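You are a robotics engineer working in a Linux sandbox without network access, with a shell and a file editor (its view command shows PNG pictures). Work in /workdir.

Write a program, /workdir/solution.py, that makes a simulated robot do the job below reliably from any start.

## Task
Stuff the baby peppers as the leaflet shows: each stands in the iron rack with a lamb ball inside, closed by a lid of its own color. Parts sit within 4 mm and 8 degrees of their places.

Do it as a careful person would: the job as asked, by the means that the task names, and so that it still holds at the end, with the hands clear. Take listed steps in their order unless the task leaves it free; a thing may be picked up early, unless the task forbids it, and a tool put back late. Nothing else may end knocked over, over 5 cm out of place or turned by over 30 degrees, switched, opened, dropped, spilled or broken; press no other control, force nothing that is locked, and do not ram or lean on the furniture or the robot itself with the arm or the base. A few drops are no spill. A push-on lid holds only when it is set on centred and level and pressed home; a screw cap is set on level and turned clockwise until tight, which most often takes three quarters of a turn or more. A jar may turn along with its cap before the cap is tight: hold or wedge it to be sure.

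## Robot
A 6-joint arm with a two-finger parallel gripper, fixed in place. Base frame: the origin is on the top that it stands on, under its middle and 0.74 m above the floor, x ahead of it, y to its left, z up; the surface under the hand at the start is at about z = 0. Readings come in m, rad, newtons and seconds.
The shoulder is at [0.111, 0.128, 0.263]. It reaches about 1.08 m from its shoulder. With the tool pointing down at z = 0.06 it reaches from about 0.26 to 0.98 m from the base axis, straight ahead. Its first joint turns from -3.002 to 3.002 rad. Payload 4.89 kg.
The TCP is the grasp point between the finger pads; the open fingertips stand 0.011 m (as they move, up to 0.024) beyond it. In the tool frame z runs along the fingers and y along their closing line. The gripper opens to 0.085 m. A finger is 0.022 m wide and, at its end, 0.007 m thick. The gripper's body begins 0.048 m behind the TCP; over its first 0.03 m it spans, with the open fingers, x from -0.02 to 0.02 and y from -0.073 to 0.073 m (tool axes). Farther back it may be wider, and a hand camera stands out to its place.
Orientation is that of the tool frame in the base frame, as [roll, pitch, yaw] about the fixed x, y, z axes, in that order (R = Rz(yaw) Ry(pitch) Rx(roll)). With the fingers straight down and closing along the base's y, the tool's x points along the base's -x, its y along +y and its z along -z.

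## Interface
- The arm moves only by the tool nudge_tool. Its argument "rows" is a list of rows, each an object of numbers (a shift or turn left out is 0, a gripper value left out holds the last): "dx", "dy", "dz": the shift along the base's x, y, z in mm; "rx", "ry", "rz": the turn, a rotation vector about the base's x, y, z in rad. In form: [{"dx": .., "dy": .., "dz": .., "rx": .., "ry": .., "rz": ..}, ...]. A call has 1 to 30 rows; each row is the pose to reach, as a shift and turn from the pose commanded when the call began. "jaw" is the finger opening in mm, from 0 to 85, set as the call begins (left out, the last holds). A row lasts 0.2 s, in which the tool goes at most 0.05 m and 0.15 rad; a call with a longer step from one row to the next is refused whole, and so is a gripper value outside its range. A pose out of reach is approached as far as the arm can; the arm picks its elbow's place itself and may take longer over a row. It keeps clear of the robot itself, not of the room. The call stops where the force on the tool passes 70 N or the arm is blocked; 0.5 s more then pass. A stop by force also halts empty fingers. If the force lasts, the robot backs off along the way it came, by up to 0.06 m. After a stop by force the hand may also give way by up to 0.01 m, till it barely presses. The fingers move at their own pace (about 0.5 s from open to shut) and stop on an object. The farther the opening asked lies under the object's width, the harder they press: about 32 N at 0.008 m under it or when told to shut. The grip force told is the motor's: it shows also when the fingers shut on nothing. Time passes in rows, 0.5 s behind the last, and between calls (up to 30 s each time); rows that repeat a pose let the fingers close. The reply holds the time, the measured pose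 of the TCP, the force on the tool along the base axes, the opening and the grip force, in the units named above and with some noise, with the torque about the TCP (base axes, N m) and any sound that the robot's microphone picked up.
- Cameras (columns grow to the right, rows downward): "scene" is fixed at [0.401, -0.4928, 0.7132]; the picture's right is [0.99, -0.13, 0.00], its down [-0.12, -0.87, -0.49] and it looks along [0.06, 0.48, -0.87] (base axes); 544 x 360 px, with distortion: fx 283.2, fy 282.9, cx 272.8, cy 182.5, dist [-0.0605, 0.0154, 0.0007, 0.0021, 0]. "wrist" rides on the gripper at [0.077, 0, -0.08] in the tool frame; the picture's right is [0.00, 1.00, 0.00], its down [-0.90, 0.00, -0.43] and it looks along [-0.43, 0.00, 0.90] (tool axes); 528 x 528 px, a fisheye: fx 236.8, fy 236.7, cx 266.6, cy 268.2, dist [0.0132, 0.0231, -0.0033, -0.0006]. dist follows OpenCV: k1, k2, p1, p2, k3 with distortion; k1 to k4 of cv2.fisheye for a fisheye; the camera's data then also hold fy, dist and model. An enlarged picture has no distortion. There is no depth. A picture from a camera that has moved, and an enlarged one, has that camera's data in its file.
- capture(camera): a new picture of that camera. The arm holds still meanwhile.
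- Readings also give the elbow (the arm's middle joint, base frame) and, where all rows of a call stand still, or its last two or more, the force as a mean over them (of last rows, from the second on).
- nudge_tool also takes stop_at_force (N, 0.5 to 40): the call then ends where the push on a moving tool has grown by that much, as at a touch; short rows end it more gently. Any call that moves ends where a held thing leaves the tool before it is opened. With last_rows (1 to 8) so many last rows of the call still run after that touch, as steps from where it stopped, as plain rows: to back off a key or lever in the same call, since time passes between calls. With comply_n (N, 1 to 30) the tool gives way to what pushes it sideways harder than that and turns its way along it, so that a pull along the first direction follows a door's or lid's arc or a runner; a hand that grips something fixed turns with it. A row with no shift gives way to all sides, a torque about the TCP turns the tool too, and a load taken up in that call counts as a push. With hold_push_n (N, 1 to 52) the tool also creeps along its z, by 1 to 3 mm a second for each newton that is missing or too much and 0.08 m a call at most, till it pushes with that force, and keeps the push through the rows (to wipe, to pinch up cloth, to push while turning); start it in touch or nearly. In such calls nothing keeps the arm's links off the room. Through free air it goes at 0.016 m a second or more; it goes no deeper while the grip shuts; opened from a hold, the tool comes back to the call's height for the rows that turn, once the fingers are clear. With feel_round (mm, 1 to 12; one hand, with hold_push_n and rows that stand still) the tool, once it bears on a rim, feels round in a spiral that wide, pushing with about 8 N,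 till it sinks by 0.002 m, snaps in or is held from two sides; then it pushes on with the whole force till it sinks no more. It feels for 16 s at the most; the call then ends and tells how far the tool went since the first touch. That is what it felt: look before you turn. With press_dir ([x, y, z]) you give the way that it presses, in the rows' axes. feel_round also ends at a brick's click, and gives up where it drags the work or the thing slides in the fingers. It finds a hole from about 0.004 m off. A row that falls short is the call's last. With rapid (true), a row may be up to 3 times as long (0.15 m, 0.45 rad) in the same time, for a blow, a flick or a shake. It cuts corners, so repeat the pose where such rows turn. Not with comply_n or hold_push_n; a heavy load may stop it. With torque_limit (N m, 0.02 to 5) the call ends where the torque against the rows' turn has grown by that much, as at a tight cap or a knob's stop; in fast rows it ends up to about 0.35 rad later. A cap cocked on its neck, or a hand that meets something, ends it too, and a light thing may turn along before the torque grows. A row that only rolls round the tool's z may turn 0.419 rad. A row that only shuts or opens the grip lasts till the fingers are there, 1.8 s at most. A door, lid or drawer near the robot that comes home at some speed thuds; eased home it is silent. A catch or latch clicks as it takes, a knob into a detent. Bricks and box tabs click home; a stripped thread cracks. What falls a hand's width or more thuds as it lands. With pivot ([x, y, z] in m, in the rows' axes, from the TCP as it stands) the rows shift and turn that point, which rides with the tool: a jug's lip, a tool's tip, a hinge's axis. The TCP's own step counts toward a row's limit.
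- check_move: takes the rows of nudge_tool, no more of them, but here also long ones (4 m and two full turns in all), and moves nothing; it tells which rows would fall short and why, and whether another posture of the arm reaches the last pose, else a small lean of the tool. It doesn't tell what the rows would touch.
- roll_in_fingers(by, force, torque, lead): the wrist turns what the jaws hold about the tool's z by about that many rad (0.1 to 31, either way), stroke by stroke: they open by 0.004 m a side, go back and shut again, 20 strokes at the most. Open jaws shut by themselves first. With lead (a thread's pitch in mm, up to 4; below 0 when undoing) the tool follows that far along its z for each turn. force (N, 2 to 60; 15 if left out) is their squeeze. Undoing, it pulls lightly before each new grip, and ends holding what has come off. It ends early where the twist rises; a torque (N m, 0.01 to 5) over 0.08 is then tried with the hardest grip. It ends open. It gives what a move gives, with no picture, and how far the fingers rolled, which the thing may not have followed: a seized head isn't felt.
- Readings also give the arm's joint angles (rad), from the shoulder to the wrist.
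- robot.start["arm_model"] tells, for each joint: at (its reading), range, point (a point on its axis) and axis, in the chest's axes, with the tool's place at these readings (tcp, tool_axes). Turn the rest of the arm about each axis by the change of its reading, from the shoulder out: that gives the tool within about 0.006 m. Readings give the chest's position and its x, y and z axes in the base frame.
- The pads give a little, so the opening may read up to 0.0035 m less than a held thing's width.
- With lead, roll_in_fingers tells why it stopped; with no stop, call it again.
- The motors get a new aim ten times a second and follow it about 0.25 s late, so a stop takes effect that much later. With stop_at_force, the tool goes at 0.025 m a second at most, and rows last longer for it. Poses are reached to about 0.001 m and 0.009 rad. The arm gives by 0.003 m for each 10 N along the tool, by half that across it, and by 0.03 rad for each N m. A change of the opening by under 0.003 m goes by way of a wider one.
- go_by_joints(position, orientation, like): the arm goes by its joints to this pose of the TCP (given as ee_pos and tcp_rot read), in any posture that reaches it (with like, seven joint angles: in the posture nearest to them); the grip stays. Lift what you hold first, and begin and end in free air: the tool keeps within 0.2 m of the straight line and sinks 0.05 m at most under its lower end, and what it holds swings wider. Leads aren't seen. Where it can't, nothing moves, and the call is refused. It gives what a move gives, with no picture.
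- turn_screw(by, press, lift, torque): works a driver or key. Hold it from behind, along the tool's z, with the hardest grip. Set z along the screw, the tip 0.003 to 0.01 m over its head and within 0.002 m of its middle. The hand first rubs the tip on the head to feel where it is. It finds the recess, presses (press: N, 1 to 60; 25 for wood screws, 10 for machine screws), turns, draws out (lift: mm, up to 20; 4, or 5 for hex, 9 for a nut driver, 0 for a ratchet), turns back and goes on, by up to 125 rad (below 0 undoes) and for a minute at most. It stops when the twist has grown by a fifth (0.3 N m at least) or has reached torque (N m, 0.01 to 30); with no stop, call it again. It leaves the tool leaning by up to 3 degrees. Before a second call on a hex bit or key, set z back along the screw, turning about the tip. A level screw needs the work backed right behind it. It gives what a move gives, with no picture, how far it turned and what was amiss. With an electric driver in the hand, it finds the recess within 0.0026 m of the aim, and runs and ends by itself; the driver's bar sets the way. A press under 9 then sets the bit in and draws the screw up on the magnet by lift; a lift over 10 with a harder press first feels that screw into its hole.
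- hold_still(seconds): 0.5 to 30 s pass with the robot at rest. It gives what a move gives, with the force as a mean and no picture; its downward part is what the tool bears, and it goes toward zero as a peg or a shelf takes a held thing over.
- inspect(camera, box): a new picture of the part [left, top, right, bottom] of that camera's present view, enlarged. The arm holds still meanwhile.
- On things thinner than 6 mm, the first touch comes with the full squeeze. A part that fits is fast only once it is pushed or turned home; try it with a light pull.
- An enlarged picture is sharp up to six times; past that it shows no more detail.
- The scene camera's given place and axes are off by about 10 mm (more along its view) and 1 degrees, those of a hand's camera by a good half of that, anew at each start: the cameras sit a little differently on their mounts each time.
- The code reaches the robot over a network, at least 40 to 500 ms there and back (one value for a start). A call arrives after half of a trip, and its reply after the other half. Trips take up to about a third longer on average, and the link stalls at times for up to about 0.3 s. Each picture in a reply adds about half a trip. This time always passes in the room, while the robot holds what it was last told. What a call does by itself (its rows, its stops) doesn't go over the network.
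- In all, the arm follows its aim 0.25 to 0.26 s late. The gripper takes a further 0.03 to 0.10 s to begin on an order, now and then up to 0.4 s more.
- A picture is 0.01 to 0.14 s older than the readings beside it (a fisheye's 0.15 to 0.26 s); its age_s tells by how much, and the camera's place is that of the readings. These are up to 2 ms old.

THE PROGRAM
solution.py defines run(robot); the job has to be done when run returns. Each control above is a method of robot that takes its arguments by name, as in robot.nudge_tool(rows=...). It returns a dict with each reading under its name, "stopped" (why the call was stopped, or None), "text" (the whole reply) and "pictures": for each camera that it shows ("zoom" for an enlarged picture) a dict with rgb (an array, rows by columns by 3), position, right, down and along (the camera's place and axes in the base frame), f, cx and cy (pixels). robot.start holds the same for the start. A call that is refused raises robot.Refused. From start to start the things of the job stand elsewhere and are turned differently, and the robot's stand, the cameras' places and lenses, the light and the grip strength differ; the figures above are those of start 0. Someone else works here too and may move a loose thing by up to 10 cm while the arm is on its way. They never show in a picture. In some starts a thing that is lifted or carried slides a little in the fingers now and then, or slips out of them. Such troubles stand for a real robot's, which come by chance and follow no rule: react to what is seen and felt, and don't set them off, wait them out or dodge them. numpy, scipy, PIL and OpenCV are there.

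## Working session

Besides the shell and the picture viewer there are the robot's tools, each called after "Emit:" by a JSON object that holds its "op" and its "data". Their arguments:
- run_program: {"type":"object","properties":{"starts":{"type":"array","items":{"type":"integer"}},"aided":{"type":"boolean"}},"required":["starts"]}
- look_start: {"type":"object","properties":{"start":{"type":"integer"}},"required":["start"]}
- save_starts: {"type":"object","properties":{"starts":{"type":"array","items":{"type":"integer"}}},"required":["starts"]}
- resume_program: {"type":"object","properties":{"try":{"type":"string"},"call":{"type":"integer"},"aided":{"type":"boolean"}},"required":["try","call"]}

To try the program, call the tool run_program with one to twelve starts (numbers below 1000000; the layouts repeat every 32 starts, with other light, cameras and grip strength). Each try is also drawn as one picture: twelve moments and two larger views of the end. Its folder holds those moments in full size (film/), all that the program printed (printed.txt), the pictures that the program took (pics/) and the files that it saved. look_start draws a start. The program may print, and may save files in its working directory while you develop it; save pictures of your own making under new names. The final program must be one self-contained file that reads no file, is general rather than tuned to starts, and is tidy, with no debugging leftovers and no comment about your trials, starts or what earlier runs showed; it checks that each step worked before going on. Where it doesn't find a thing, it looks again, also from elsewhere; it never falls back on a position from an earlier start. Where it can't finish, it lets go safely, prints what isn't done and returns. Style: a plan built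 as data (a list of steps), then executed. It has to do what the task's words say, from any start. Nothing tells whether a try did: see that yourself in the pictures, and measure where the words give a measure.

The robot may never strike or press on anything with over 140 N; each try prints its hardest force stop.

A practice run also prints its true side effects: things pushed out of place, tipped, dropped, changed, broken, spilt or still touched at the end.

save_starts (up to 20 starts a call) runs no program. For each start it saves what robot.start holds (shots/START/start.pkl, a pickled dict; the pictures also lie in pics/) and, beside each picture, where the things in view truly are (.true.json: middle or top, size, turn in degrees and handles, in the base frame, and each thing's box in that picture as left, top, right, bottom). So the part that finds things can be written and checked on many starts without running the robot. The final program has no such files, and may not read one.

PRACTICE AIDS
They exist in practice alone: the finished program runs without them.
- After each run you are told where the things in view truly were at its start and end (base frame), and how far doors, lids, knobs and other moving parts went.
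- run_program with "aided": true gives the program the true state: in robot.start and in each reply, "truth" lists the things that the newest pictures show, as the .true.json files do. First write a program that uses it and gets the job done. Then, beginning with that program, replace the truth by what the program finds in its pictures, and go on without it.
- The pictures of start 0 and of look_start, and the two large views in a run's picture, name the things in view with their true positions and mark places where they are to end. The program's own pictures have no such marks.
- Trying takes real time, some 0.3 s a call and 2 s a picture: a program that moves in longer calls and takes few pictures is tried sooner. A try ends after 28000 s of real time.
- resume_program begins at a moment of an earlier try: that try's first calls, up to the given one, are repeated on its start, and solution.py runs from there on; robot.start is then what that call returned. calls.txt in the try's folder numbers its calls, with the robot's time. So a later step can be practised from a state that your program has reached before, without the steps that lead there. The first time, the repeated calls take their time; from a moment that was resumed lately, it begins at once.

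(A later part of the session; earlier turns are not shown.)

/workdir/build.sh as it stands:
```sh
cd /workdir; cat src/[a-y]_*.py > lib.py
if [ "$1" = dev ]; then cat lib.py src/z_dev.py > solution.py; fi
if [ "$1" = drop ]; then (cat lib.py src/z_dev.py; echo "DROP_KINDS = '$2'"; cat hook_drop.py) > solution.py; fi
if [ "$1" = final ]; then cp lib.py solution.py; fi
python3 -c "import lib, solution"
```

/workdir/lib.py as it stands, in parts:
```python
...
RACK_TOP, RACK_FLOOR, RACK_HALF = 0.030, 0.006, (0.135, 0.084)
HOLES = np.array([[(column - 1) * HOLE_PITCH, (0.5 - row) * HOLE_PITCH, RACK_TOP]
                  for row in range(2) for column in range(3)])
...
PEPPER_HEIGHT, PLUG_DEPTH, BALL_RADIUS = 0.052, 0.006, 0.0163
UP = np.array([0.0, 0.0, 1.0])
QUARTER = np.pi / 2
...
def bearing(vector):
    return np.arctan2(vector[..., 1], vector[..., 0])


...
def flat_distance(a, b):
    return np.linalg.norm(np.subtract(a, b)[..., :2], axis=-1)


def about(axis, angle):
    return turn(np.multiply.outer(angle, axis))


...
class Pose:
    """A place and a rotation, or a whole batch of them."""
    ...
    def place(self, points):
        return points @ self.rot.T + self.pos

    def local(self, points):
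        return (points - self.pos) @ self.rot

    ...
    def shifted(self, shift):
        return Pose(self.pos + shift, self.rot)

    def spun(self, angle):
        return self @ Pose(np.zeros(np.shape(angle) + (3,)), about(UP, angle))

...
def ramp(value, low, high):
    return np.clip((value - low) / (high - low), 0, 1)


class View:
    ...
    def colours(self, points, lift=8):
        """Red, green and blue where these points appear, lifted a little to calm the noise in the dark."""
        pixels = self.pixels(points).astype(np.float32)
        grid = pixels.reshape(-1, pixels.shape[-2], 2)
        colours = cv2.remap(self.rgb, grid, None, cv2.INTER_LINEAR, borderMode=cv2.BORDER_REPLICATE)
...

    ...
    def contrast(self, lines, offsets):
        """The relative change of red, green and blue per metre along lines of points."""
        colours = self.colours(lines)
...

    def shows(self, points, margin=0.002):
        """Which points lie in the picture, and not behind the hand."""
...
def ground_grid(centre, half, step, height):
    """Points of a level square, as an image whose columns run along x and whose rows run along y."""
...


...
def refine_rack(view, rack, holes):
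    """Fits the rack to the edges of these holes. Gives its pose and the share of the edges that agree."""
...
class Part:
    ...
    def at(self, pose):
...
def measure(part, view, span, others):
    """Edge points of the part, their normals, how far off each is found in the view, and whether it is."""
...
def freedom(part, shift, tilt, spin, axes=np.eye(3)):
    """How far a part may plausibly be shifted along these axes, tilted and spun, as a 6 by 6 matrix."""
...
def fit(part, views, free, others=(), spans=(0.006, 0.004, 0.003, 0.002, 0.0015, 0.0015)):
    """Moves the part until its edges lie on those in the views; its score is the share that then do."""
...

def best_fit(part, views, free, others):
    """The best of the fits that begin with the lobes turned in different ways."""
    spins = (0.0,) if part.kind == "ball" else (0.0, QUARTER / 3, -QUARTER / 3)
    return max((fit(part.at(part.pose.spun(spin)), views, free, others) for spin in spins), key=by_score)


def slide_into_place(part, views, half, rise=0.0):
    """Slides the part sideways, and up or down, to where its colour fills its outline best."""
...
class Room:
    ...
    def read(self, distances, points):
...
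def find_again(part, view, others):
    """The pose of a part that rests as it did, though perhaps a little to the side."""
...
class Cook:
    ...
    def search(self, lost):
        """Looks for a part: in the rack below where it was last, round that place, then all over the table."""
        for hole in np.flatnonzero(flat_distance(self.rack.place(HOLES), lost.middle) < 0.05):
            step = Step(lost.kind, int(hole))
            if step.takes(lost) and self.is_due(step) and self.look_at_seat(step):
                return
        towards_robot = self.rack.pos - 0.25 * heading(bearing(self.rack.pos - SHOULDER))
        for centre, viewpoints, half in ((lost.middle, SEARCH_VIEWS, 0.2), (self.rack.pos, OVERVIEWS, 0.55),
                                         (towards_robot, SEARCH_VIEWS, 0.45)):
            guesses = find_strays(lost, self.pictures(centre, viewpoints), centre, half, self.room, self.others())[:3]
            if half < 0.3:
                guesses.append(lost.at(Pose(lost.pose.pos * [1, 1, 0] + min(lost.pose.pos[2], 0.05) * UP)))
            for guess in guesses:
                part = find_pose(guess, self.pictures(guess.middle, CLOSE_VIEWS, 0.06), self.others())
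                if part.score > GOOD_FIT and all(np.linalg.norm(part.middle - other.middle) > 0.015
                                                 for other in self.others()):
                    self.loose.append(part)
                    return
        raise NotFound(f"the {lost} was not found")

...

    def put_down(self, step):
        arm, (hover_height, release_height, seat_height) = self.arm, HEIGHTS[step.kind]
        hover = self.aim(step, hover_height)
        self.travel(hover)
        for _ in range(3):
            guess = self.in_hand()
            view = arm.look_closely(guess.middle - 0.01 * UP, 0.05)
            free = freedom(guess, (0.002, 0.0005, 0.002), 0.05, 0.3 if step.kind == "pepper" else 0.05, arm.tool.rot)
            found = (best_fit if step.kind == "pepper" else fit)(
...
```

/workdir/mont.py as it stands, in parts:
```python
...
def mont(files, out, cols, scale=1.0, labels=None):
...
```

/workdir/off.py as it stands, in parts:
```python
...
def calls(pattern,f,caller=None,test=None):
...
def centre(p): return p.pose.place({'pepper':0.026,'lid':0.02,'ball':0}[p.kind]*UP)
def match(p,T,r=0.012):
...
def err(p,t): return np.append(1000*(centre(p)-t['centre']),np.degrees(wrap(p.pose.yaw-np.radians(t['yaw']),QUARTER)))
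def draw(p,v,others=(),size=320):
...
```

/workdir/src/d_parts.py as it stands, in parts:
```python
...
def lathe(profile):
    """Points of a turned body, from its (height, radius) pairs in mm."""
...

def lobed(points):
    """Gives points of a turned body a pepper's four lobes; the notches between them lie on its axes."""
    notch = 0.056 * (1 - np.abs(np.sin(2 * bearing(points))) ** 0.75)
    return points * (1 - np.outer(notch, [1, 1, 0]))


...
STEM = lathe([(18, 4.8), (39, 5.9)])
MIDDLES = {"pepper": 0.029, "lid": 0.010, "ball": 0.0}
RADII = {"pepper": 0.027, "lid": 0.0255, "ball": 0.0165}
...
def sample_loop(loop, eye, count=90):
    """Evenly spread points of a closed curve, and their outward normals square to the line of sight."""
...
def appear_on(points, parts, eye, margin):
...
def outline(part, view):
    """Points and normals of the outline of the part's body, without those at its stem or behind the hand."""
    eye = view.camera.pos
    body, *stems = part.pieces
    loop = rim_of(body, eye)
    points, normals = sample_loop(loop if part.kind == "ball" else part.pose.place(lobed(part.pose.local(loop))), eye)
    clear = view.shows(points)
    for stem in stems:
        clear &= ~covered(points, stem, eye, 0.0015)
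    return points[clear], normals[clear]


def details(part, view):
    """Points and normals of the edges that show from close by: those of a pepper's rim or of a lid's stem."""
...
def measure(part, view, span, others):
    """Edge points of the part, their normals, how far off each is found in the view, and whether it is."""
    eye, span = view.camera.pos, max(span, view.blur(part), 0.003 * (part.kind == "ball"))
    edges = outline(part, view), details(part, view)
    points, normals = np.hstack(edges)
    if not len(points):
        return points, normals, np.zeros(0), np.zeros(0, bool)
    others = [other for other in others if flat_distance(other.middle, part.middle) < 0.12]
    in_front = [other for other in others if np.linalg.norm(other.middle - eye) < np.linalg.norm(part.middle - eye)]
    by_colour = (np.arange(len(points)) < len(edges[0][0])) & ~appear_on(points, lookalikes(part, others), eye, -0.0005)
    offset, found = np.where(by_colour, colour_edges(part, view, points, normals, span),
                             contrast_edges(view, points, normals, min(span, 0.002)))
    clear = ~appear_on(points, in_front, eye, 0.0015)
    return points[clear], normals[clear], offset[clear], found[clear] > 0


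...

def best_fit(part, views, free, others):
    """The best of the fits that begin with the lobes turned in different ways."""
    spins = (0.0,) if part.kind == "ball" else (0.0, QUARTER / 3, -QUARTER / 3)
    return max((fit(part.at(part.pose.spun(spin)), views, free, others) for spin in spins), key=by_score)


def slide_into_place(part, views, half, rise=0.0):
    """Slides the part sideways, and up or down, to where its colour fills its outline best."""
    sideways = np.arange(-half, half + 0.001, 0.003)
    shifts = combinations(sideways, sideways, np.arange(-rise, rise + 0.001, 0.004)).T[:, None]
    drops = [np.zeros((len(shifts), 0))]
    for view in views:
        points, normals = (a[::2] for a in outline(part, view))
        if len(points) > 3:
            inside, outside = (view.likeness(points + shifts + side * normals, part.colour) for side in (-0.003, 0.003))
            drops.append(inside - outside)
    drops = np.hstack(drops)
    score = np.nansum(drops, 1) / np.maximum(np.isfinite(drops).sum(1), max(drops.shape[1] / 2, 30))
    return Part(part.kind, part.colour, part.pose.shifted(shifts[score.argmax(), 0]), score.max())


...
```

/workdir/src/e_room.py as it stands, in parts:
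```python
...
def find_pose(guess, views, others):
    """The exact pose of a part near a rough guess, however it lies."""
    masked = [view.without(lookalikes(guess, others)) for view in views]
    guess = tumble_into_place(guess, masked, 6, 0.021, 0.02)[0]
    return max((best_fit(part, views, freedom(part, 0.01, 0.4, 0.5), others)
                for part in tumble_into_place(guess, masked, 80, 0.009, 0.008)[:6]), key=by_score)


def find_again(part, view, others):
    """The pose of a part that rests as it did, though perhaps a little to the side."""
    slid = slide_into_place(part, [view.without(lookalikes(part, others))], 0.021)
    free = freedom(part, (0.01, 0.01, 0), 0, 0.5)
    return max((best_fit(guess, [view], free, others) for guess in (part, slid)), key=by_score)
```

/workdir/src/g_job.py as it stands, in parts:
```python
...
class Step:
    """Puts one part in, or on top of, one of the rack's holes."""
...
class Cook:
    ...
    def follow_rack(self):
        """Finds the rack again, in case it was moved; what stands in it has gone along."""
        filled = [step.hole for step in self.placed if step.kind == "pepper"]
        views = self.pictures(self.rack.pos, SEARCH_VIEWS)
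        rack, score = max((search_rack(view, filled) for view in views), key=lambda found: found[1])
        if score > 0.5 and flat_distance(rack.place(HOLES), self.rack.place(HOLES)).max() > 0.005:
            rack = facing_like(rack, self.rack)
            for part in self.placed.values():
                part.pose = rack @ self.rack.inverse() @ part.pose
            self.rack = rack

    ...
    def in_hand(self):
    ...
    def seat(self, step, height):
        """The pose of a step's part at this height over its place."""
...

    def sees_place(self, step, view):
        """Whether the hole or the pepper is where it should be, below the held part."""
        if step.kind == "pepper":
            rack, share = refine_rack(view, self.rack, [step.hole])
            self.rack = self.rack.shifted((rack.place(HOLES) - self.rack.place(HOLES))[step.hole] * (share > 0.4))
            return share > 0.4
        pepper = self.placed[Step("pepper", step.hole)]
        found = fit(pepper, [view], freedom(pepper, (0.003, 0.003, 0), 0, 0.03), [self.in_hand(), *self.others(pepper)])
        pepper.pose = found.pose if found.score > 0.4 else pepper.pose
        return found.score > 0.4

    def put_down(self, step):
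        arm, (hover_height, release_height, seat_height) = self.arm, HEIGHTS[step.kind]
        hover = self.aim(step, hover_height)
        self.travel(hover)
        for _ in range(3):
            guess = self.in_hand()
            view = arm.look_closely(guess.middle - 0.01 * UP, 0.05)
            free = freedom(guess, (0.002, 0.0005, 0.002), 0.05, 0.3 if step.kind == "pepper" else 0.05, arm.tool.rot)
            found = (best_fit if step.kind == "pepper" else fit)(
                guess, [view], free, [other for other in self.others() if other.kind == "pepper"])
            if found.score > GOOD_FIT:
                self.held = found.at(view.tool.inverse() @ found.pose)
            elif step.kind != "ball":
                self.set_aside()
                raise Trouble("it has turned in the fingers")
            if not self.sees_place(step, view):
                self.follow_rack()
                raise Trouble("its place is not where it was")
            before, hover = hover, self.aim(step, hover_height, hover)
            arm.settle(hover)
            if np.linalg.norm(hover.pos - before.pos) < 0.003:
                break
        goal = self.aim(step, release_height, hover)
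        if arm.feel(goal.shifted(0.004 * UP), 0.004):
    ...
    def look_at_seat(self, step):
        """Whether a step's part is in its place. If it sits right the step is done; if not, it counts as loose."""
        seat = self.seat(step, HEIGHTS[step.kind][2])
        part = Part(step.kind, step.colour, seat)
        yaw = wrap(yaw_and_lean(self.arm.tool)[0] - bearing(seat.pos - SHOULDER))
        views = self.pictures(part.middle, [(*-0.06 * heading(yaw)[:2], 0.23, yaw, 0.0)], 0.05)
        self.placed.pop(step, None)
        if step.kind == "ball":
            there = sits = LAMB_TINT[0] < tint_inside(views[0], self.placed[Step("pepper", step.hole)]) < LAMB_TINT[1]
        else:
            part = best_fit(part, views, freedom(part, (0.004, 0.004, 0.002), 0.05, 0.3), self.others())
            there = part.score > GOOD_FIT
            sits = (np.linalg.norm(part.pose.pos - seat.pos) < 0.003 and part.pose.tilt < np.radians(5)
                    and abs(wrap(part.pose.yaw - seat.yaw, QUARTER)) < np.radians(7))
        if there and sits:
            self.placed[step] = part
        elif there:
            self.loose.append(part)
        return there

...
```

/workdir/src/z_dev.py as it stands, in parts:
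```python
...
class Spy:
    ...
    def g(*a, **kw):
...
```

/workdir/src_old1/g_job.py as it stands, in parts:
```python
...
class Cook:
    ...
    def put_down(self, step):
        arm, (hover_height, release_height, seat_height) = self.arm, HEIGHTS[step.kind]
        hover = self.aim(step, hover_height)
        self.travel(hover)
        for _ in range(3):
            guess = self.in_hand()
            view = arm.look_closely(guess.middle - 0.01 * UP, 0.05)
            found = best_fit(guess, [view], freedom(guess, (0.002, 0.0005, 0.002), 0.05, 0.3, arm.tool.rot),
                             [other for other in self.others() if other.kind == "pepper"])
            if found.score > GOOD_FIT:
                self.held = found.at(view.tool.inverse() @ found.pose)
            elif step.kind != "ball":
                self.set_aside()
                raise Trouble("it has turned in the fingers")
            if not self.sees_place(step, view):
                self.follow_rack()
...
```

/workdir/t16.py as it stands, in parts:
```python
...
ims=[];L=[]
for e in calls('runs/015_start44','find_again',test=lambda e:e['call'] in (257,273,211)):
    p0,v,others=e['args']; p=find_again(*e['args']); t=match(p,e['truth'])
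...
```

View /workdir/v/a.png

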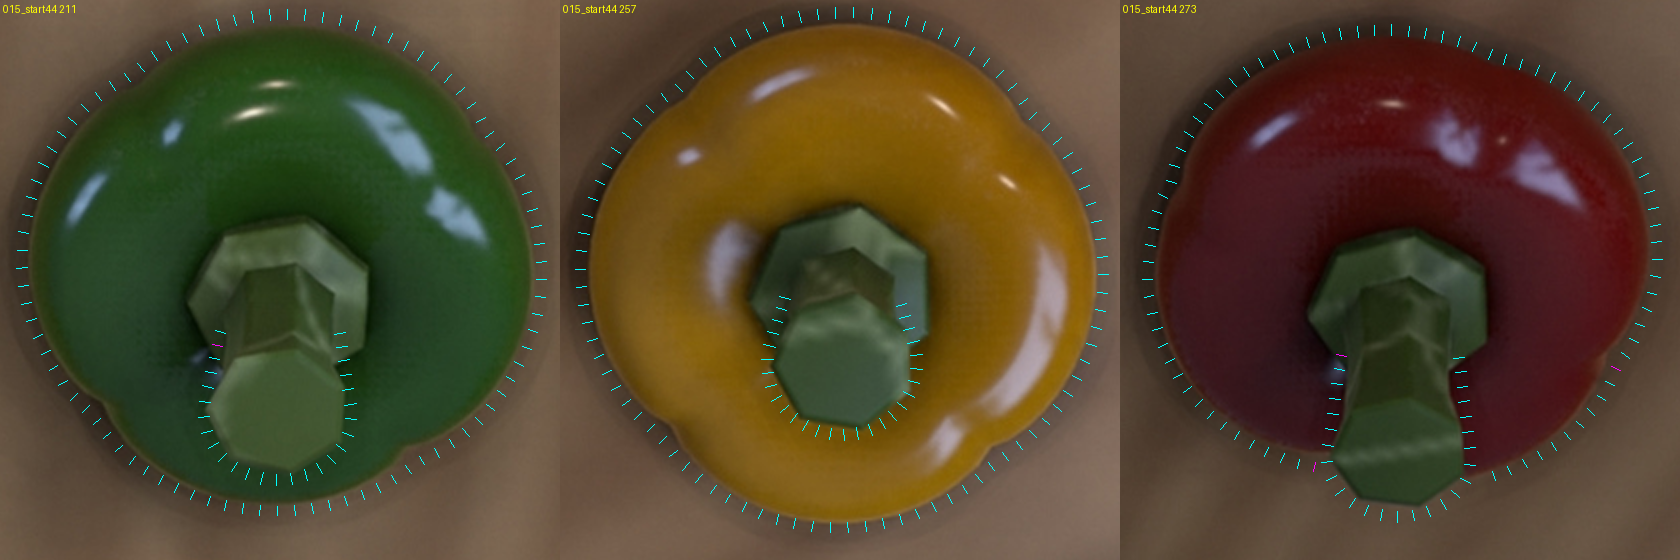

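```bash
cd /workdir; cat > t17.py <<'E'
from off import *
D={}
for f in ('find_again','best_fit'):
  for e in calls('runs/015_*',f,test=lambda e:e['result'][1]!='ball' and e['caller']!='put_down'):
    p=e['result']; v=e['args'][1]; v=v[0] if isinstance(v,list) else v; t=match(p,e['truth'])
    if not t or p.score<0.6: continue
    z={'pick_up':0,'look_at_seat':{'pepper':0.006,'lid':0.052}[p.kind]}[e['caller']]
    q=p.at(Pose(p.pose.pos*[1,1,0]+z*UP,about(UP,np.radians(t['yaw']))))
    q=fit(q,[v],freedom(q,(0.003,0.003,0),0,0),e['args'][-1],spans=(0.004,0.003))
    pts,n,o,fd=measure(q,v,0.002,e['args'][-1]); loc=q.pose.local(pts)*1000
    for l,oo in zip(loc[fd],o[fd]):
        r=np.hypot(*l[:2]); key=(p.kind,e['caller'],'stem' if r<8 else 'inner' if r<21.5 and l[2]>51.9 else int(round(l[2]/3)*3))
        D.setdefault(key,[]).append((oo*1000,np.abs(np.sin(2*bearing(l))),('red','yellow','green').index(p.colour)))
for k in sorted(D,key=str):
    a=np.array(D[k])
    if len(a)>60: print(k,len(a),'median %.2f'%np.median(a[:,0]),'notch/mid/lobe',[round(float(np.median(a[(a[:,1]>=lo)&(a[:,1]<hi),0])),2) for lo,hi in ((0,.3),(.3,.8),(.8,1.1))],'ryg',[round(float(np.median(a[a[:,2]==c,0])),2) for c in range(3)])
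E
python3 t17.py 2>/dev/null
```

```text
('lid', 'look_at_seat', 'stem') 1929 median 0.03 notch/mid/lobe [0.0, 0.04, 0.04] ryg [0.01, 0.13, -0.02]
('lid', 'look_at_seat', 12) 2131 median -0.10 notch/mid/lobe [-0.62, -0.15, 0.07] ryg [-0.12, -0.16, 0.05]
('lid', 'look_at_seat', 6) 2221 median 0.19 notch/mid/lobe [0.59, 0.26, -0.26] ryg [-0.02, 0.09, 0.39]
('lid', 'look_at_seat', 9) 1697 median -0.25 notch/mid/lobe [-0.46, -0.28, -0.08] ryg [-0.26, -0.28, -0.23]
('lid', 'pick_up', 'stem') 817 median -0.27 notch/mid/lobe [-0.29, -0.25, -0.28] ryg [-0.34, -0.23, -0.27]
('lid', 'pick_up', 12) 815 median -0.54 notch/mid/lobe [-1.07, -0.61, -0.36] ryg [-0.58, -0.6, -0.38]
('lid', 'pick_up', 6) 1203 median -0.34 notch/mid/lobe [-0.31, -0.33, -0.37] ryg [-0.25, -0.4, -0.32]
('lid', 'pick_up', 9) 474 median -0.49 notch/mid/lobe [-0.73, -0.53, -0.35] ryg [-0.62, -0.53, -0.37]
('pepper', 'look_at_seat', 'inner') 1984 median -0.05 notch/mid/lobe [-0.06, -0.03, -0.06] ryg [-0.05, -0.05, -0.04]
('pepper', 'look_at_seat', 21) 111 median -0.93 notch/mid/lobe [-1.71, -1.32, -0.47] ryg [-1.08, -1.35, -0.45]
('pepper', 'look_at_seat', 39) 422 median -0.35 notch/mid/lobe [-1.12, -0.44, -0.12] ryg [-0.28, -0.56, -0.2]
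('pepper', 'look_at_seat', 42) 645 median -0.34 notch/mid/lobe [-0.85, -0.45, -0.15] ryg [-0.28, -0.51, -0.26]
('pepper', 'look_at_seat', 48) 437 median -0.30 notch/mid/lobe [-0.45, -0.31, -0.23] ryg [-0.31, -0.36, -0.21]
('pepper', 'look_at_seat', 51) 2943 median 0.03 notch/mid/lobe [0.01, 0.06, 0.02] ryg [0.03, 0.04, 0.02]
('pepper', 'pick_up', 'inner') 2239 median -0.03 notch/mid/lobe [-0.04, -0.02, -0.05] ryg [-0.04, -0.02, -0.03]
('pepper', 'pick_up', 21) 98 median -0.98 notch/mid/lobe [-1.53, -1.08, -0.7] ryg [-1.18, -0.89, -1.08]
('pepper', 'pick_up', 39) 188 median -0.44 notch/mid/lobe [-1.13, -0.52, -0.19] ryg [-0.58, -0.36, -0.33]
('pepper', 'pick_up', 42) 526 median -0.34 notch/mid/lobe [-0.92, -0.47, -0.15] ryg [-0.55, -0.38, -0.29]
('pepper', 'pick_up', 48) 450 median -0.29 notch/mid/lobe [-0.47, -0.3, -0.17] ryg [-0.55, -0.18, -0.28]
('pepper', 'pick_up', 51) 3223 median 0.03 notch/mid/lobe [0.01, 0.05, 0.02] ryg [-0.0, 0.05, 0.03]
('pepper', 'pick_up', 6) 125 median -0.73 notch/mid/lobe [1.37, -1.25, -0.54] ryg [-1.15, -0.73, -0.69]
('pepper', 'pick_up', 9) 67 median -0.80 notch/mid/lobe [-1.69, -1.22, -0.38] ryg [-0.56, -0.78, -0.95]
```

```bash
cd /workdir; python3 - <<'E'
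def sub(path, old, new, count=1):
    s=open(path).read(); assert s.count(old)>=1,(path,old); open(path,'w').write(s.replace(old,new,count))
d='src/d_parts.py'
s=open(d).read()
a=s.index('def lobed'); b=s.index('MIDDLES = ')
s=s[:a]+'''def lobed(points, kind):
    """Gives points of a turned body four lobes. The notches lie on its axes, and are shallowest at the cut."""
    depth = 0.056 + 0.034 * ramp(np.abs(points[:, 2] - CUTS[kind]), 0, 0.008)
    notch = depth * (1 - np.abs(np.sin(2 * bearing(points))) ** 0.75)
    return points * (1 - np.outer(notch, [1, 1, 0]))


# A pepper's and a lid's origin is the middle of its foot, a ball's its centre.
BODIES = {
    "pepper": lathe([(0, 15), (2, 19), (5, 20.4), (10, 21.7), (20, 23.6), (30, 25.4), (38, 26.7), (43, 27.1),
                     (48, 26.5), (52, 25.2)]),
    "lid": lathe([(0, 15), (1.5, 17), (4, 18), (6, 25.15), (9, 25.1), (12, 24.2), (15, 21.6), (17, 15)]),
    "ball": lathe([(16.3 * np.sin(a), 16.3 * np.cos(a)) for a in np.linspace(-1.5, 1.5, 21)]),
}
CUTS = {"pepper": PEPPER_HEIGHT, "lid": PLUG_DEPTH}
RIM_EDGES = [lobed(lathe([(52, radius)]), "pepper") for radius in (21.1, 25.1)]
STEM = lathe([(18, 4.5), (39, 5.7)])
'''+s[b:]
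open(d,'w').write(s)
sub(d,'''    points, normals = sample_loop(loop if part.kind == "ball" else part.pose.place(lobed(part.pose.local(loop))), eye)
''','''    if part.kind in CUTS:
        loop = part.pose.place(lobed(part.pose.local(loop), part.kind))
    points, normals = sample_loop(loop, eye)
''')
E
sh build.sh;  python3 t14.py 'runs/015*' re;  python3 t17.py 2>/dev/null
```

```text
('put_down', 'pepper') 39 mean [-0.   0.  -0.2  0.3  0.5 89.8] sd [0.3 0.5 0.4 0.7] max [0.8 1.1 1.  3.  1.2] low [83. 83. 85. 85.]
('look_at_seat', 'pepper') 31 mean [ 0.  -0.2 -0.  -0.1  0.4 94.7] sd [0.5 0.5 0.4 0.7] max [1.1 1.1 0.8 1.6 0.8] low [90. 90. 91. 92.]
('look_at_seat', 'lid') 71 mean [-0.1 -0.2  0.1  0.   0.4 82.2] sd [0.5 0.5 0.3 0.9] max [1.1 1.4 0.9 2.5 0.9] low [70. 72. 73. 75.]
('put_down', 'ball') 31 mean [ 0.3 -0.  -2.   0.   0.2 79.1] sd [0.8 0.8 1.5 0. ] max [3.  2.1 5.3 0.  0.4] low [69. 70. 72. 73.]
     [ 3.  -1.7 -5.3 -0.   0.1 68.6] 015_start47 440
('sees_place', 'pepper') 63 mean [ 0.2 -0.1 -0.3 -0.   0.6 77.4] sd [0.7 0.7 0.4 1. ] max [4.  2.6 0.9 2.9 1.1] low [36. 67. 69. 69.]
     [ 4.   2.6 -0.   1.1  0.2 35.8] 015_start47 216
('put_down', 'lid') 32 mean [ 0.1 -0.3  0.2 -0.2  0.5 89.2] sd [0.4 0.5 0.4 2.4] max [1.  1.3 0.9 6.8 0.9] low [77. 78. 79. 80.]
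     [-0.  -0.3  0.3 -6.8  0.3 81.7] 015_start44 262
     [-0.5 -0.8  0.1  6.2  0.7 88.6] 015_start45 281
     [ 0.8  0.2  0.6  5.4  0.5 79.4] 015_start47 333
('pick_up', 'pepper') 36 mean [-0.  -0.2 -0.   1.   0.1 88.1] sd [0.4 0.4 0.1 6.1] max [ 1.   1.1  0.3 36.7  0.6] low [47. 75. 76. 79.]
     [-0.6 -0.5 -0.  36.7  0.  47.4] 015_start51 72
('pick_up', 'ball') 30 mean [ 0.1  0.6 -1.5  0.   0.  88.3] sd [0.9 0.9 1.4 0. ] max [2.  2.7 2.  0.  0. ] low [80. 84. 85. 85.]
     [ 0.   2.7 -2.  -0.   0.  88.8] 015_start45 188
('pick_up', 'lid') 32 mean [ 0.1 -0.3 -0.  -0.1  0.  91.9] sd [0.5 0.4 0.2 1.1] max [1.2 1.3 1.  3.3 0.5] low [78. 82. 87. 88.]
('lid', 'look_at_seat', 'stem') 1961 median 0.10 notch/mid/lobe [0.09, 0.12, 0.1] ryg [0.11, 0.16, 0.03]
('lid', 'look_at_seat', 12) 2128 median 0.06 notch/mid/lobe [-0.23, 0.04, 0.12] ryg [0.08, -0.02, 0.12]
('lid', 'look_at_seat', 6) 2140 median 0.06 notch/mid/lobe [0.65, 0.17, -0.1] ryg [0.07, 0.06, 0.06]
('lid', 'look_at_seat', 9) 1780 median 0.06 notch/mid/lobe [-0.02, 0.05, 0.14] ryg [0.06, 0.05, 0.07]
('lid', 'pick_up', 'stem') 827 median -0.05 notch/mid/lobe [-0.05, -0.04, -0.04] ryg [-0.08, -0.02, -0.06]
('lid', 'pick_up', 12) 803 median -0.12 notch/mid/lobe [-0.34, -0.14, -0.07] ryg [-0.15, -0.18, 0.01]
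('lid', 'pick_up', 6) 1184 median -0.11 notch/mid/lobe [-0.07, -0.1, -0.13] ryg [-0.1, -0.13, -0.05]
('lid', 'pick_up', 9) 497 median -0.12 notch/mid/lobe [-0.18, -0.14, -0.08] ryg [-0.23, -0.15, 0.01]
('pepper', 'look_at_seat', 'inner') 1984 median -0.05 notch/mid/lobe [-0.06, -0.03, -0.06] ryg [-0.05, -0.05, -0.04]
('pepper', 'look_at_seat', 30) 113 median -0.61 notch/mid/lobe [-1.18, -0.69, 0.03] ryg [-0.67, -0.88, 0.11]
('pepper', 'look_at_seat', 39) 514 median -0.04 notch/mid/lobe [-0.44, -0.09, 0.06] ryg [0.02, -0.31, 0.09]
('pepper', 'look_at_seat', 42) 646 median -0.02 notch/mid/lobe [-0.02, -0.05, 0.01] ryg [0.03, -0.14, 0.07]
('pepper', 'look_at_seat', 48) 591 median -0.05 notch/mid/lobe [0.01, -0.03, -0.09] ryg [-0.05, -0.12, 0.02]
('pepper', 'look_at_seat', 51) 2786 median 0.05 notch/mid/lobe [0.04, 0.08, 0.03] ryg [0.05, 0.04, 0.05]
('pepper', 'pick_up', 'inner') 2239 median -0.03 notch/mid/lobe [-0.04, -0.02, -0.05] ryg [-0.04, -0.03, -0.03]
('pepper', 'pick_up', 30) 68 median -0.22 notch/mid/lobe [-0.31, -0.23, -0.16] ryg [-0.32, -0.25, -0.14]
('pepper', 'pick_up', 39) 217 median -0.14 notch/mid/lobe [-0.32, -0.21, 0.02] ryg [-0.3, -0.12, -0.05]
('pepper', 'pick_up', 42) 533 median -0.05 notch/mid/lobe [-0.15, -0.06, -0.0] ryg [-0.2, -0.07, 0.02]
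('pepper', 'pick_up', 48) 548 median -0.06 notch/mid/lobe [0.03, -0.05, -0.1] ryg [-0.3, 0.0, -0.07]
('pepper', 'pick_up', 51) 3111 median 0.04 notch/mid/lobe [0.03, 0.06, 0.03] ryg [0.01, 0.06, 0.04]
('pepper', 'pick_up', 6) 117 median -0.53 notch/mid/lobe [-1.61, -0.87, -0.13] ryg [-0.66, -0.53, -0.35]
('pepper', 'pick_up', 9) 142 median -0.54 notch/mid/lobe [-1.29, -0.71, -0.07] ryg [-0.51, -0.3, -0.7]
```

```bash
cd /workdir; cat > t18.py <<'E'
from off import *
for d in sorted(glob.glob('runs/015*')):
    P=[e for e in calls(d,'find_again',test=lambda e:e['result'][1]=='lid')]
    for e in calls(d,'fit','put_down',test=lambda e:e['result'][1]=='lid'):
        pk=[p for p in P if p['call']<e['call']][-1]
        t0=match(pk['result'],pk['truth']); g,views,free,others=e['args']; t1=match(g,e['truth'])
        if t0 and t1:
            e0=err(pk['result'],t0)[3]; e1=err(g,t1)[3]
            g2=g.at(g.pose.spun(-np.radians(e0)))
            res=[err(fit(g2,views,freedom(g2,(0.002,0.0005,0.002),0.05,s,views[0].tool.rot),others),t1)[3] for s in (0.05,0.15,0.3)]
            print(e['run'],e['call'],g.colour,'twist %.1f'%(e0-e1),'after fit',np.array(res),'lean %.0f'%(180-np.degrees(views[0].tool.tilt)))
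E
python3 t18.py
```

```text
015_start44 218 green twist 0.2 after fit [-0.2  0.1 -0.1] lean 0
015_start44 247 yellow twist 0.5 after fit [-0.5 -0.2 -0.1] lean 0
015_start44 262 yellow twist 0.6 after fit [-0.5 -0.4 -0.4] lean 10
015_start44 279 red twist -0.3 after fit [0.3 0.4 0.5] lean 10
015_start44 296 green twist 0.1 after fit [-0.1  0.   0.5] lean 10
015_start45 230 green twist -0.1 after fit [0.3 0.9 1.5] lean 0
015_start45 263 yellow twist -0.0 after fit [-0.  -0.4 -0.6] lean 5
015_start45 281 yellow twist -4.1 after fit [3.7 1.7 0.3] lean 15
015_start45 295 yellow twist -0.0 after fit [ 0.  -0.1 -0.1] lean 0
015_start45 311 red twist 0.3 after fit [-0.4 -1.  -1. ] lean 30
015_start45 328 green twist -0.2 after fit [ 0.1 -0.1 -0.2] lean 20
015_start46 248 green twist 1.0 after fit [-1.  -0.6 -0.2] lean 5
015_start46 264 yellow twist -0.2 after fit [ 0.2  0.1 -0. ] lean 5
015_start46 280 yellow twist 0.7 after fit [-0.7 -0.7 -0.6] lean 5
015_start46 295 green twist -0.5 after fit [0.5 0.7 1. ] lean 25
015_start46 312 red twist -0.5 after fit [0.5 0.3 0.1] lean 30
015_start47 319 yellow twist 0.7 after fit [-0.6 -0.2  0.2] lean 0
015_start47 333 yellow twist -4.3 after fit [4.  3.4 1.3] lean 10
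015_start47 350 yellow twist 0.6 after fit [-0.5 -0.2 -0. ] lean 0
015_start47 367 red twist 0.3 after fit [-0.1  0.7  1.2] lean 16
015_start47 381 green twist 0.5 after fit [-0.7 -1.5 -1.8] lean 0
015_start47 456 green twist 1.3 after fit [-1.1 -0.6 -0.3] lean 10
015_start49 229 green twist 0.1 after fit [-0.1 -0.3 -0.4] lean 0
015_start49 244 yellow twist -0.4 after fit [ 0.3 -0.1 -0.6] lean 0
015_start49 262 yellow twist 0.1 after fit [-0.1 -0.2 -0.1] lean 0
015_start49 276 green twist -0.6 after fit [ 0.5  0.1 -0.5] lean 10
015_start49 291 red twist 0.5 after fit [-0.6 -1.  -1.7] lean 10
015_start51 265 green twist 0.2 after fit [-0.2 -0.6 -0.7] lean 0
015_start51 280 yellow twist 0.1 after fit [-0.2 -0.6 -0.7] lean 0
015_start51 298 yellow twist 0.0 after fit [-0.2 -1.1 -1.7] lean 0
015_start51 315 green twist 0.1 after fit [-0.   0.4  0.7] lean 20
015_start51 333 red twist 0.1 after fit [-0.2 -0.9 -1.2] lean 15
```

```bash
cd /workdir; grep -v '^$' runs/015_start51/printed.txt | cut -c1-190 | grep -A16 'yellow pepper at hole 5$'; grep -v '^$' runs/015_start47/printed.txt | cut -c1-190 | grep -B6 -A12 'hole 6: it does not sit right';  grep -v '^$' runs/015_start46/printed.txt | cut -c1-190 | grep -B3 -A6 'did not get'
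```

```text
-- yellow pepper at hole 5
   grasp cost 0.00 tilt 0 width 0.049
   [52] pick_up/find_again yellow pepper 0.86 at [ 0.322 -0.231  0.029] moved [ 1.8 -2.   0. ] tilt 0 | err [-0.4  0.   0. ] yaw -0 true tilt 0
yellow pepper at hole 5: the fingers did not get hold of it
   [63] search/find_strays 1 yellow pepper 0.82 [ 0.23 -0.21  0.03]
   [69] search/find_pose yellow pepper 0.87 at [ 0.232 -0.205  0.029] moved [2.4 1.  0.7] tilt 0 | err [ 0.1  0.2 -0.3] yaw -1 true tilt 0
   grasp cost 0.00 tilt 0 width 0.049
   [72] pick_up/find_again yellow pepper 0.48 at [0.578 0.073 0.029] moved [-2.5  2.4  0. ] tilt 0 | err [-0.6 -0.6  0. ] yaw 39 true tilt 0
yellow pepper at hole 5: it is not where it was
   [78] search/find_strays 1 yellow pepper 0.61 [0.58 0.07 0.04]
   [84] search/find_pose yellow pepper 0.74 at [0.579 0.074 0.029] moved [ 15.6  -3.3 -63.5] tilt 1 | err [-0.1 -0.5 -0.3] yaw 0 true tilt 0
   grasp cost 0.00 tilt 1 width 0.049
   [86] pick_up/find_again yellow pepper 0.75 at [0.579 0.074 0.029] moved [-0.1  0.1  0. ] tilt 1 | err [-0.2 -0.4 -0.3] yaw 0 true tilt 0
   [91] put_down/best_fit yellow pepper 0.83 at [ 0.583 -0.21   0.074] moved [-0.   0.1 -0.2] tilt 1 | err [-0.1  0.2 -0.3] yaw 0 true tilt 1
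   [91] sees_place/refine_rack 1.0000 moved [-0.9 -0.3  0. ]
   [98] look_at_seat/best_fit yellow pepper 0.92 at [ 0.583 -0.21   0.034] moved [ 0.9  0.1 -0.9] tilt 1 | err [ 0.6  0.1 -0.9] yaw -0 true tilt 0
-- yellow pepper at hole 2
-- green pepper at hole 6
   grasp cost 0.01 tilt 5 width 0.049
   [400] pick_up/find_again green pepper 0.90 at [ 0.367 -0.305  0.029] moved [-0.2  0.1  0. ] tilt 1 | err [-0.2 -0.5 -0. ] yaw -0 true tilt 0
   [407] put_down/best_fit green pepper 0.87 at [ 0.535 -0.143  0.073] moved [-0.5 -0.2  0.1] tilt 1 | err [ 0.1 -0.4 -0. ] yaw -6 true tilt 1
   [407] sees_place/refine_rack 1.0000 moved [0.1 1.1 0. ]
   [416] look_at_seat/best_fit green pepper 0.95 at [ 0.534 -0.14   0.035] moved [-0.4 -0.1 -0. ] tilt 0 | err [-0.  -0.5 -0. ] yaw 2 true tilt 0
green pepper at hole 6: it does not sit right
   grasp cost 0.00 tilt 0 width 0.049
   [418] pick_up/find_again green pepper 0.89 at [ 0.534 -0.14   0.035] moved [0.1 0.1 0. ] tilt 0 | err [ 0.1 -0.4 -0. ] yaw 0 true tilt 0
   [424] put_down/best_fit green pepper 0.87 at [ 0.535 -0.14   0.073] moved [ 0.7 -0.2 -0.3] tilt 1 | err [ 0.9 -0.1 -0.8] yaw 0 true tilt 0
   [424] sees_place/refine_rack 1.0000 moved [-0.1 -0.1  0. ]
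   [433] look_at_seat/best_fit green pepper 0.95 at [ 0.534 -0.142  0.035] moved [-0.5 -1.4  0. ] tilt 0 | err [-0.3 -0.9  0. ] yaw 0 true tilt 0
-- lamb ball at hole 6
   grasp cost 1.23 tilt 10 width 0.033
   [435] pick_up/find_again lamb ball 0.85 at [ 0.694 -0.067  0.018] moved [ 0.4 -2.1  0. ] tilt 0 | err [ 1.7 -0.4 -2. ] yaw -13 true tilt 0
   [440] put_down/fit lamb ball 0.62 at [ 0.534 -0.141  0.089] moved [ 0.6 -0.4  1.3] tilt 0 | err [ 3.  -1.7 -5.3] yaw -13 true tilt 10
   [440] sees_place/fit green pepper 0.82 at [ 0.534 -0.142  0.035] moved [ 0.2 -0.   0. ] tilt 0 | err [-0.1 -0.9  0. ] yaw 0 true tilt 0
   [449] look_at_seat/tint_inside 0.43
-- green lid at hole 6
-- green pepper at hole 1
   grasp cost 0.00 tilt 0 width 0.049
   [84] pick_up/find_again green pepper 0.88 at [0.209 0.367 0.029] moved [ 1.3  0.1 -0. ] tilt 0 | err [-0.2  0.  -0. ] yaw -1 true tilt 0
green pepper at hole 1: the fingers did not get hold of it
   [97] search/find_strays 1 green pepper 0.96 [0.12 0.37 0.03]
   [103] search/find_pose green pepper 0.86 at [0.116 0.369 0.029] moved [-1.2  0.7 -2.9] tilt 0 | err [-0.4 -0.3  0.1] yaw 1 true tilt 0
   grasp cost 0.00 tilt 0 width 0.049
   [105] pick_up/find_again green pepper 0.84 at [0.115 0.369 0.029] moved [-0.2 -0.2  0. ] tilt 0 | err [-0.6 -0.4  0.1] yaw -1 true tilt 0
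   [109] put_down/best_fit green pepper 0.88 at [0.246 0.641 0.074] moved [ 0.1  0.5 -0.4] tilt 1 | err [ 0.1  0.3 -0.3] yaw 0 true tilt 0
   [109] sees_place/refine_rack 1.0000 moved [-0.  -0.1  0. ]
```

```bash
cd /workdir; cat > t16.py <<'E'
from off import *
ims=[];L=[]
for e in calls('runs/015_start51','find_again',test=lambda e:e['call'] in (72,86)):
    p0,v,others=e['args']; p=find_again(*e['args']); t=match(p,e['truth'])
    ims.append(draw(p,v,others,528)); L.append(f'{p.score:.2f} {v.wood}')
    print([(o.kind,o.colour,np.round(o.middle*1000),round(o.score,2)) for o in others if flat_distance(o.middle,p.middle)<0.13])
for e in calls('runs/015_start47','fit','put_down',test=lambda e:e['call'] in (440,)):
    p=fit(*e['args']); ims.append(draw(p,e['args'][1][0],e['args'][3],528)); L.append(f'{p.score:.2f}')
mont(ims,'v/a.png',3,1,L)
E
python3 t16.py
```

```text
[]
[]
```

View /workdir/v/a.png

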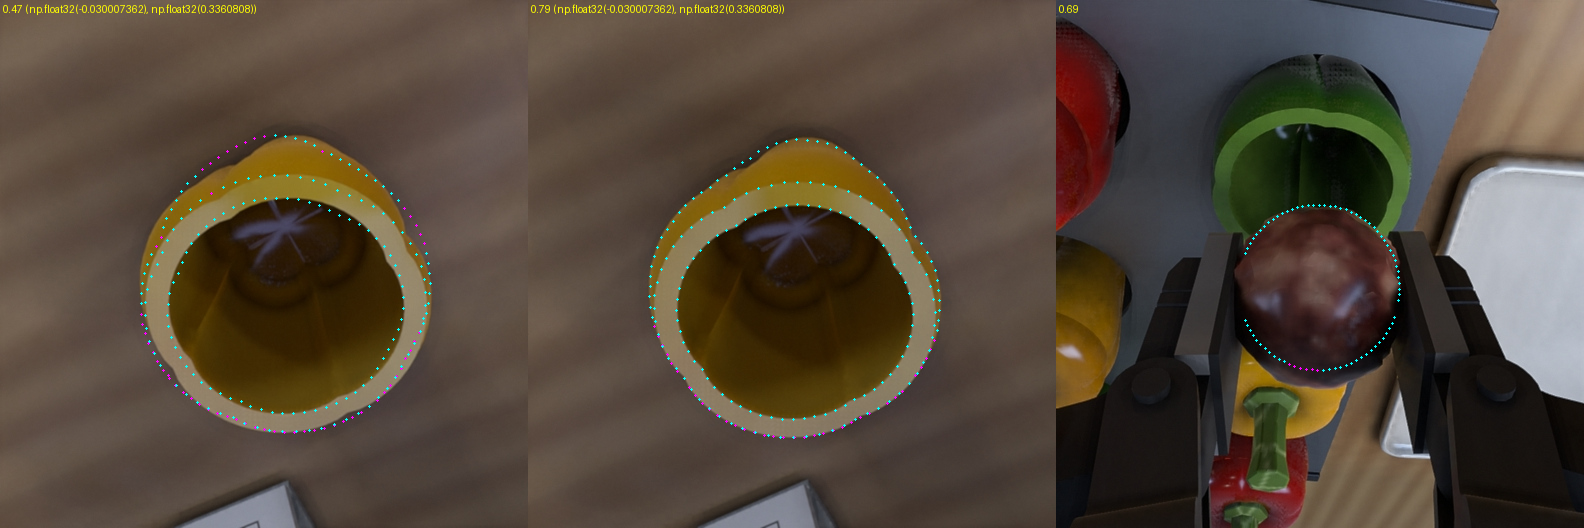

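```bash
cd /workdir; cat > t16.py <<'E'
from off import *
for e in calls('runs/015_start51','find_again',test=lambda e:e['call'] in (72,)):
    p0,v,others=e['args']; t=match(p0,e['truth'])
    slid=slide_into_place(p0,[v],0.021); print(err(p0,t),err(slid,t))
    for g in (p0,slid):
      for s in range(-45,45,15):
        r=fit(g.at(g.pose.spun(np.radians(s))),[v],freedom(g,(0.01,0.01,0),0,0.5),others)
        r2=fit(r,[v],freedom(g,(0.01,0.01,0),0,0.5),others,spans=(0.002,0.0015,0.0015))
        print(s,err(r,t),round(r.score,2),err(r2,t),round(r2.score,2))
E
python3 t16.py
```

```text
[ 1.9 -3.   0.  42. ] [-4.1 -3.   0.  42. ]
-45 [ 2.7 -2.9 -0.   4.1] 0.33 [ 2.6 -2.9 -0.   3.5] 0.32
-30 [ 2.7 -2.9  0.   6. ] 0.33 [ 2.7 -2.9  0.   6.3] 0.32
-15 [ 3.4 -2.9  0.  17.9] 0.31 [ 3.2 -2.9  0.  15. ] 0.3
0 [-0.6 -0.5 -0.  36.7] 0.47 [-0.6 -0.3 -0.  14.7] 0.57
15 [  3.3  -2.5   0.  -28.8] 0.28 [  3.4  -1.7   0.  -22.2] 0.32
30 [  2.4  -3.9   0.  -15.7] 0.3 [  2.3  -3.9   0.  -15.8] 0.3
-45 [-4.7 -2.   0.  -1.4] 0.41 [-4.7 -2.   0.  -1.5] 0.4
-30 [-4.5 -2.2  0.   0.8] 0.4 [-4.7 -2.   0.  -1. ] 0.41
-15 [-4.7 -2.6  0.  23.5] 0.37 [-4.8 -2.3  0.  16.6] 0.38
0 [-4.1 -1.8  0.  41.2] 0.35 [-4.  -1.7  0.  38.6] 0.34
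15 [ -5.   -2.9   0.  -33.7] 0.37 [ -5.1  -3.    0.  -31.8] 0.36
30 [-4.6 -2.   0.  -3.1] 0.41 [-4.7 -2.   0.  -0.9] 0.4
```

```bash
cd /workdir; cat > t19.py <<'E'
from off import *
import sys
from multiprocessing import Pool
def one(d):
  rng=np.random.default_rng(1); out=[]
  for e in calls(d,'find_again',test=lambda e:e['result'][1]!='ball'):
      p0,v,others=e['args']; t=match(e['result'],e['truth'])
      if not t: continue
      for k in range(4):
          g=p0.at(Pose(e['result'].pose.pos+[*rng.uniform(-.008,.008,2),0],about(UP,rng.uniform(0,6))))
          p=find_again(g,v,others); x=err(p,t); out.append((np.hypot(*x[:2])>2 or abs(x[3])>4,p.score,str(p),e['run'],e['call'],x))
  return out
R=sum(Pool(2).map(one,sorted(glob.glob(sys.argv[1]))),[])
print(len(R),'bad',sum(r[0] for r in R),'low',np.sort([r[1] for r in R if not r[0]])[:5]*100)
for r in R:
    if r[0]: print('  %.2f'%r[1],*r[2:])
E
time python3 t19.py 'runs/015*'
python3 - <<'E'
s=open('src/d_parts.py').read()
s=s.replace("edges = outline(part, view), details(part, view)","edges = outline(part, view), details(part, view) if span <= 0.003 else np.zeros((2, 0, 3))")
open('src/d_parts.py','w').write(s)
E
sh build.sh;  python3 t19.py 'runs/015*'
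```

```text
272 bad 10 low [75.  75.8 75.9 76.  76.2]
  0.40 yellow pepper 015_start45 73 [ 2.8 -4.4  0.   5.3]
  0.39 green pepper 015_start45 105 [ 1.1 -5.3  0.   2.2]
  0.31 yellow lid 015_start45 290 [ -5.6   0.2  -1.  -23.1]
  0.45 yellow lid 015_start45 290 [ 2.2  0.1 -1.  26.4]
  0.40 yellow pepper 015_start47 93 [ -4.5  -1.2   0.  -16.1]
  0.39 yellow pepper 015_start47 93 [-3.9  1.2  0.  -4.5]
  0.54 yellow lid 015_start47 344 [-2.1  3.2 -0.2  3.3]
  0.41 yellow lid 015_start47 344 [ 2.2  1.7 -0.2 -2.4]
  0.42 yellow pepper 015_start51 72 [-5.  -1.7  0.   4.7]
  0.39 yellow pepper 015_start51 86 [-3.4 -3.5 -0.3  0.7]
272 bad 9 low [74.7 75.1 75.8 75.9 75.9]
  0.37 yellow pepper 015_start45 73 [ 0.6 -4.6  0.  39. ]
  0.45 green pepper 015_start45 105 [ 2.9 -4.7  0.   5.4]
  0.35 yellow lid 015_start45 290 [-3.3 -0.8 -1.  -0.5]
  0.32 yellow lid 015_start45 290 [ 3.9  4.1 -1.  35.2]
  0.39 yellow pepper 015_start47 93 [-4.1 -1.4  0.   6. ]
  0.37 yellow pepper 015_start47 93 [-3.9  1.3  0.  -5.1]
  0.54 yellow lid 015_start47 344 [-2.2  3.3 -0.2  5.4]
  0.41 yellow pepper 015_start51 72 [-4.9 -1.9  0.   4.7]
  0.39 yellow pepper 015_start51 86 [-3.4 -3.5 -0.3  0.6]
real	0m12.479s
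user	0m21.985s
sys	0m0.132s
```

```bash
cd /workdir; python3 - <<'E'
def sub(path, old, new, count=1):
    s=open(path).read(); assert s.count(old)>=1,(path,old); open(path,'w').write(s.replace(old,new,count))
d='src/d_parts.py'
sub(d,"details(part, view) if span <= 0.003 else np.zeros((2, 0, 3))","details(part, view)")
s=open(d).read()
a=s.index('def best_fit'); b=s.index('def slide_into_place')
s=s[:a]+'''def snap_into_place(part, views, half):
    """Shifts the part sideways to where its edges meet the most contrast."""
    shifts = ground_grid((0, 0), half, 0.001, 0).reshape(-1, 1, 3)
    score = np.zeros(len(shifts))
    for view in views:
        points, normals = np.hstack([outline(part, view), details(part, view)])
        if len(points) > 3:
            inside, outside = (view.colours(points + shifts + side * normals) for side in (-0.0007, 0.0007))
            score += ramp(np.linalg.norm((inside - outside) / (inside + outside), axis=-1), 0.02, 0.2).sum(1)
    return part.at(part.pose.shifted(shifts[score.argmax(), 0]))


def best_fit(part, views, free, others, half=0.0):
    """The best of the fits that begin with the lobes turned in different ways, and up to so far to the side."""
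    if part.kind == "ball":
        return fit(part, views, free, others)
    guesses = [snap_into_place(part.at(part.pose.spun(spin * QUARTER / 3)), views, half) for spin in (0, 1, -1)]
    return max((fit(guess, views, free, others) for guess in guesses), key=by_score)


'''+s[b:]
open(d,'w').write(s)
sub('src/e_room.py','best_fit(guess, [view], free, others) for','best_fit(guess, [view], free, others, 0.008) for')
sub('src/e_room.py','freedom(part, 0.01, 0.4, 0.5), others)','freedom(part, 0.01, 0.4, 0.5), others, 0.004)')
g='src/g_job.py'
sub(g,'0.05, 0.3), self.others())','0.05, 0.3), self.others(), 0.005)')
sub(g,'0.05, 0.3 if step.kind == "pepper" else 0.05, arm.tool.rot)','0.05, 0.3, arm.tool.rot)')
sub(g,'self.rack.place(HOLES)).max() > 0.005','self.rack.place(HOLES)).max() > 0.01')
s=open(g).read()
a=s.index('    def sees_place'); b=s.index('    def put_down')
s=s[:a]+'''    def misses_place(self, step, view):
        """Whether the hole or the pepper is seen not to be below the held part; if it is, its place is refined."""
        pepper, held = self.placed.get(Step("pepper", step.hole)), self.in_hand()
        mouth = self.seat(step, RACK_FLOOR if pepper else RACK_TOP - PEPPER_HEIGHT).place(RIM_EDGES[1])
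        if np.mean(view.shows(mouth) & ~appear_on(mouth, [held], view.camera.pos, 0.002)) < 0.25:
            return False
        if pepper:
            found = fit(pepper, [view], freedom(pepper, (0.003, 0.003, 0), 0, 0.03), [held, *self.others(pepper)])
            pepper.pose = found.pose if found.score > 0.4 else pepper.pose
            return found.score <= 0.4
        rack, share = refine_rack(view, self.rack, [step.hole])
        self.rack = self.rack.shifted((rack.place(HOLES) - self.rack.place(HOLES))[step.hole] * (share > 0.4))
        return share <= 0.4

'''+s[b:]
s=s.replace("if not self.sees_place(step, view):","if self.misses_place(step, view):")
open(g,'w').write(s)
E
sh build.sh;  time python3 t19.py 'runs/015*'
cat > t20.py <<'E'
from off import *
for d in sorted(glob.glob(sys.argv[1] if False else 'runs/015*')):
    H={e['call']:e for f in ('fit','best_fit') for e in calls(d,f,'put_down')}
    for f in ('fit','refine_rack'):
      for e in calls(d,f,'sees_place'):
        held=H[e['call']]['result']
        if f=='fit': pe,(v,),_,_=e['args']; mouth=pe.pose.place(RIM_EDGES[1]); sc=e['result'].score
        else: v,rack,holes=e['args']; mouth=Pose(rack.place(HOLES[holes[0]])-PEPPER_HEIGHT*UP).place(RIM_EDGES[1]); sc=e['result'][1]
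        sh=np.mean(v.shows(mouth)&~appear_on(mouth,[held],v.camera.pos,0.002))
        print(held.kind,'%.2f %.2f'%(sh,sc),'lean %.0f'%np.degrees(np.arcsin(v.tool.rot[2,0])))
E
python3 t20.py | sort | awk '{k=$1; n[k]++; if (n[k]<=13 || n[k]%8==0) printf "%s | ", $0}'
```

```text
272 bad 1 low [74.9 74.9 75.5 75.8 75.9]
  0.87 red lid 015_start44 273 [ 0.4  0.5  0.  -4.1]
ball 0.32 0.78 lean 30 | ball 0.34 0.36 lean 25 | ball 0.36 0.85 lean 25 | ball 0.40 0.79 lean 20 | ball 0.42 0.84 lean 20 | ball 0.47 0.76 lean 10 | ball 0.48 0.77 lean 0 | ball 0.48 0.77 lean 5 | ball 0.49 0.89 lean 5 | ball 0.50 0.80 lean 0 | ball 0.50 0.83 lean 5 | ball 0.51 0.78 lean -0 | ball 0.51 0.78 lean -0 | ball 0.52 0.82 lean -0 | ball 0.55 0.83 lean -5 | ball 0.61 0.82 lean -10 | lid 0.26 0.69 lean 10 | lid 0.28 0.71 lean 0 | lid 0.30 0.71 lean 0 | lid 0.34 0.71 lean 0 | lid 0.36 0.68 lean -0 | lid 0.38 0.72 lean 0 | lid 0.39 0.70 lean -0 | lid 0.39 0.83 lean 0 | lid 0.40 0.68 lean 0 | lid 0.40 0.73 lean -5 | lid 0.40 0.74 lean -0 | lid 0.40 0.75 lean -5 | lid 0.40 0.79 lean 0 | lid 0.41 0.70 lean 0 | lid 0.46 0.72 lean -10 | lid 0.48 0.67 lean -15 | pepper 0.00 0.00 lean 30 | pepper 0.00 0.00 lean 31 | pepper 0.00 0.00 lean 32 | pepper 0.00 0.00 lean 32 | pepper 0.00 0.00 lean 32 | pepper 0.00 0.00 lean 33 | pepper 0.00 0.00 lean 33 | pepper 0.00 0.00 lean 34 | pepper 0.06 0.64 lean 20 | pepper 0.22 1.00 lean 15 | pepper 0.27 0.91 lean 15 | pepper 0.46 1.00 lean 0 | pepper 0.46 1.00 lean 5 | pepper 0.48 1.00 lean 0 | pepper 0.50 1.00 lean -0 | pepper 0.51 1.00 lean 0 | pepper 0.53 1.00 lean 0 | 
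real	0m16.224s
user	0m29.056s
sys	0m0.132s
```

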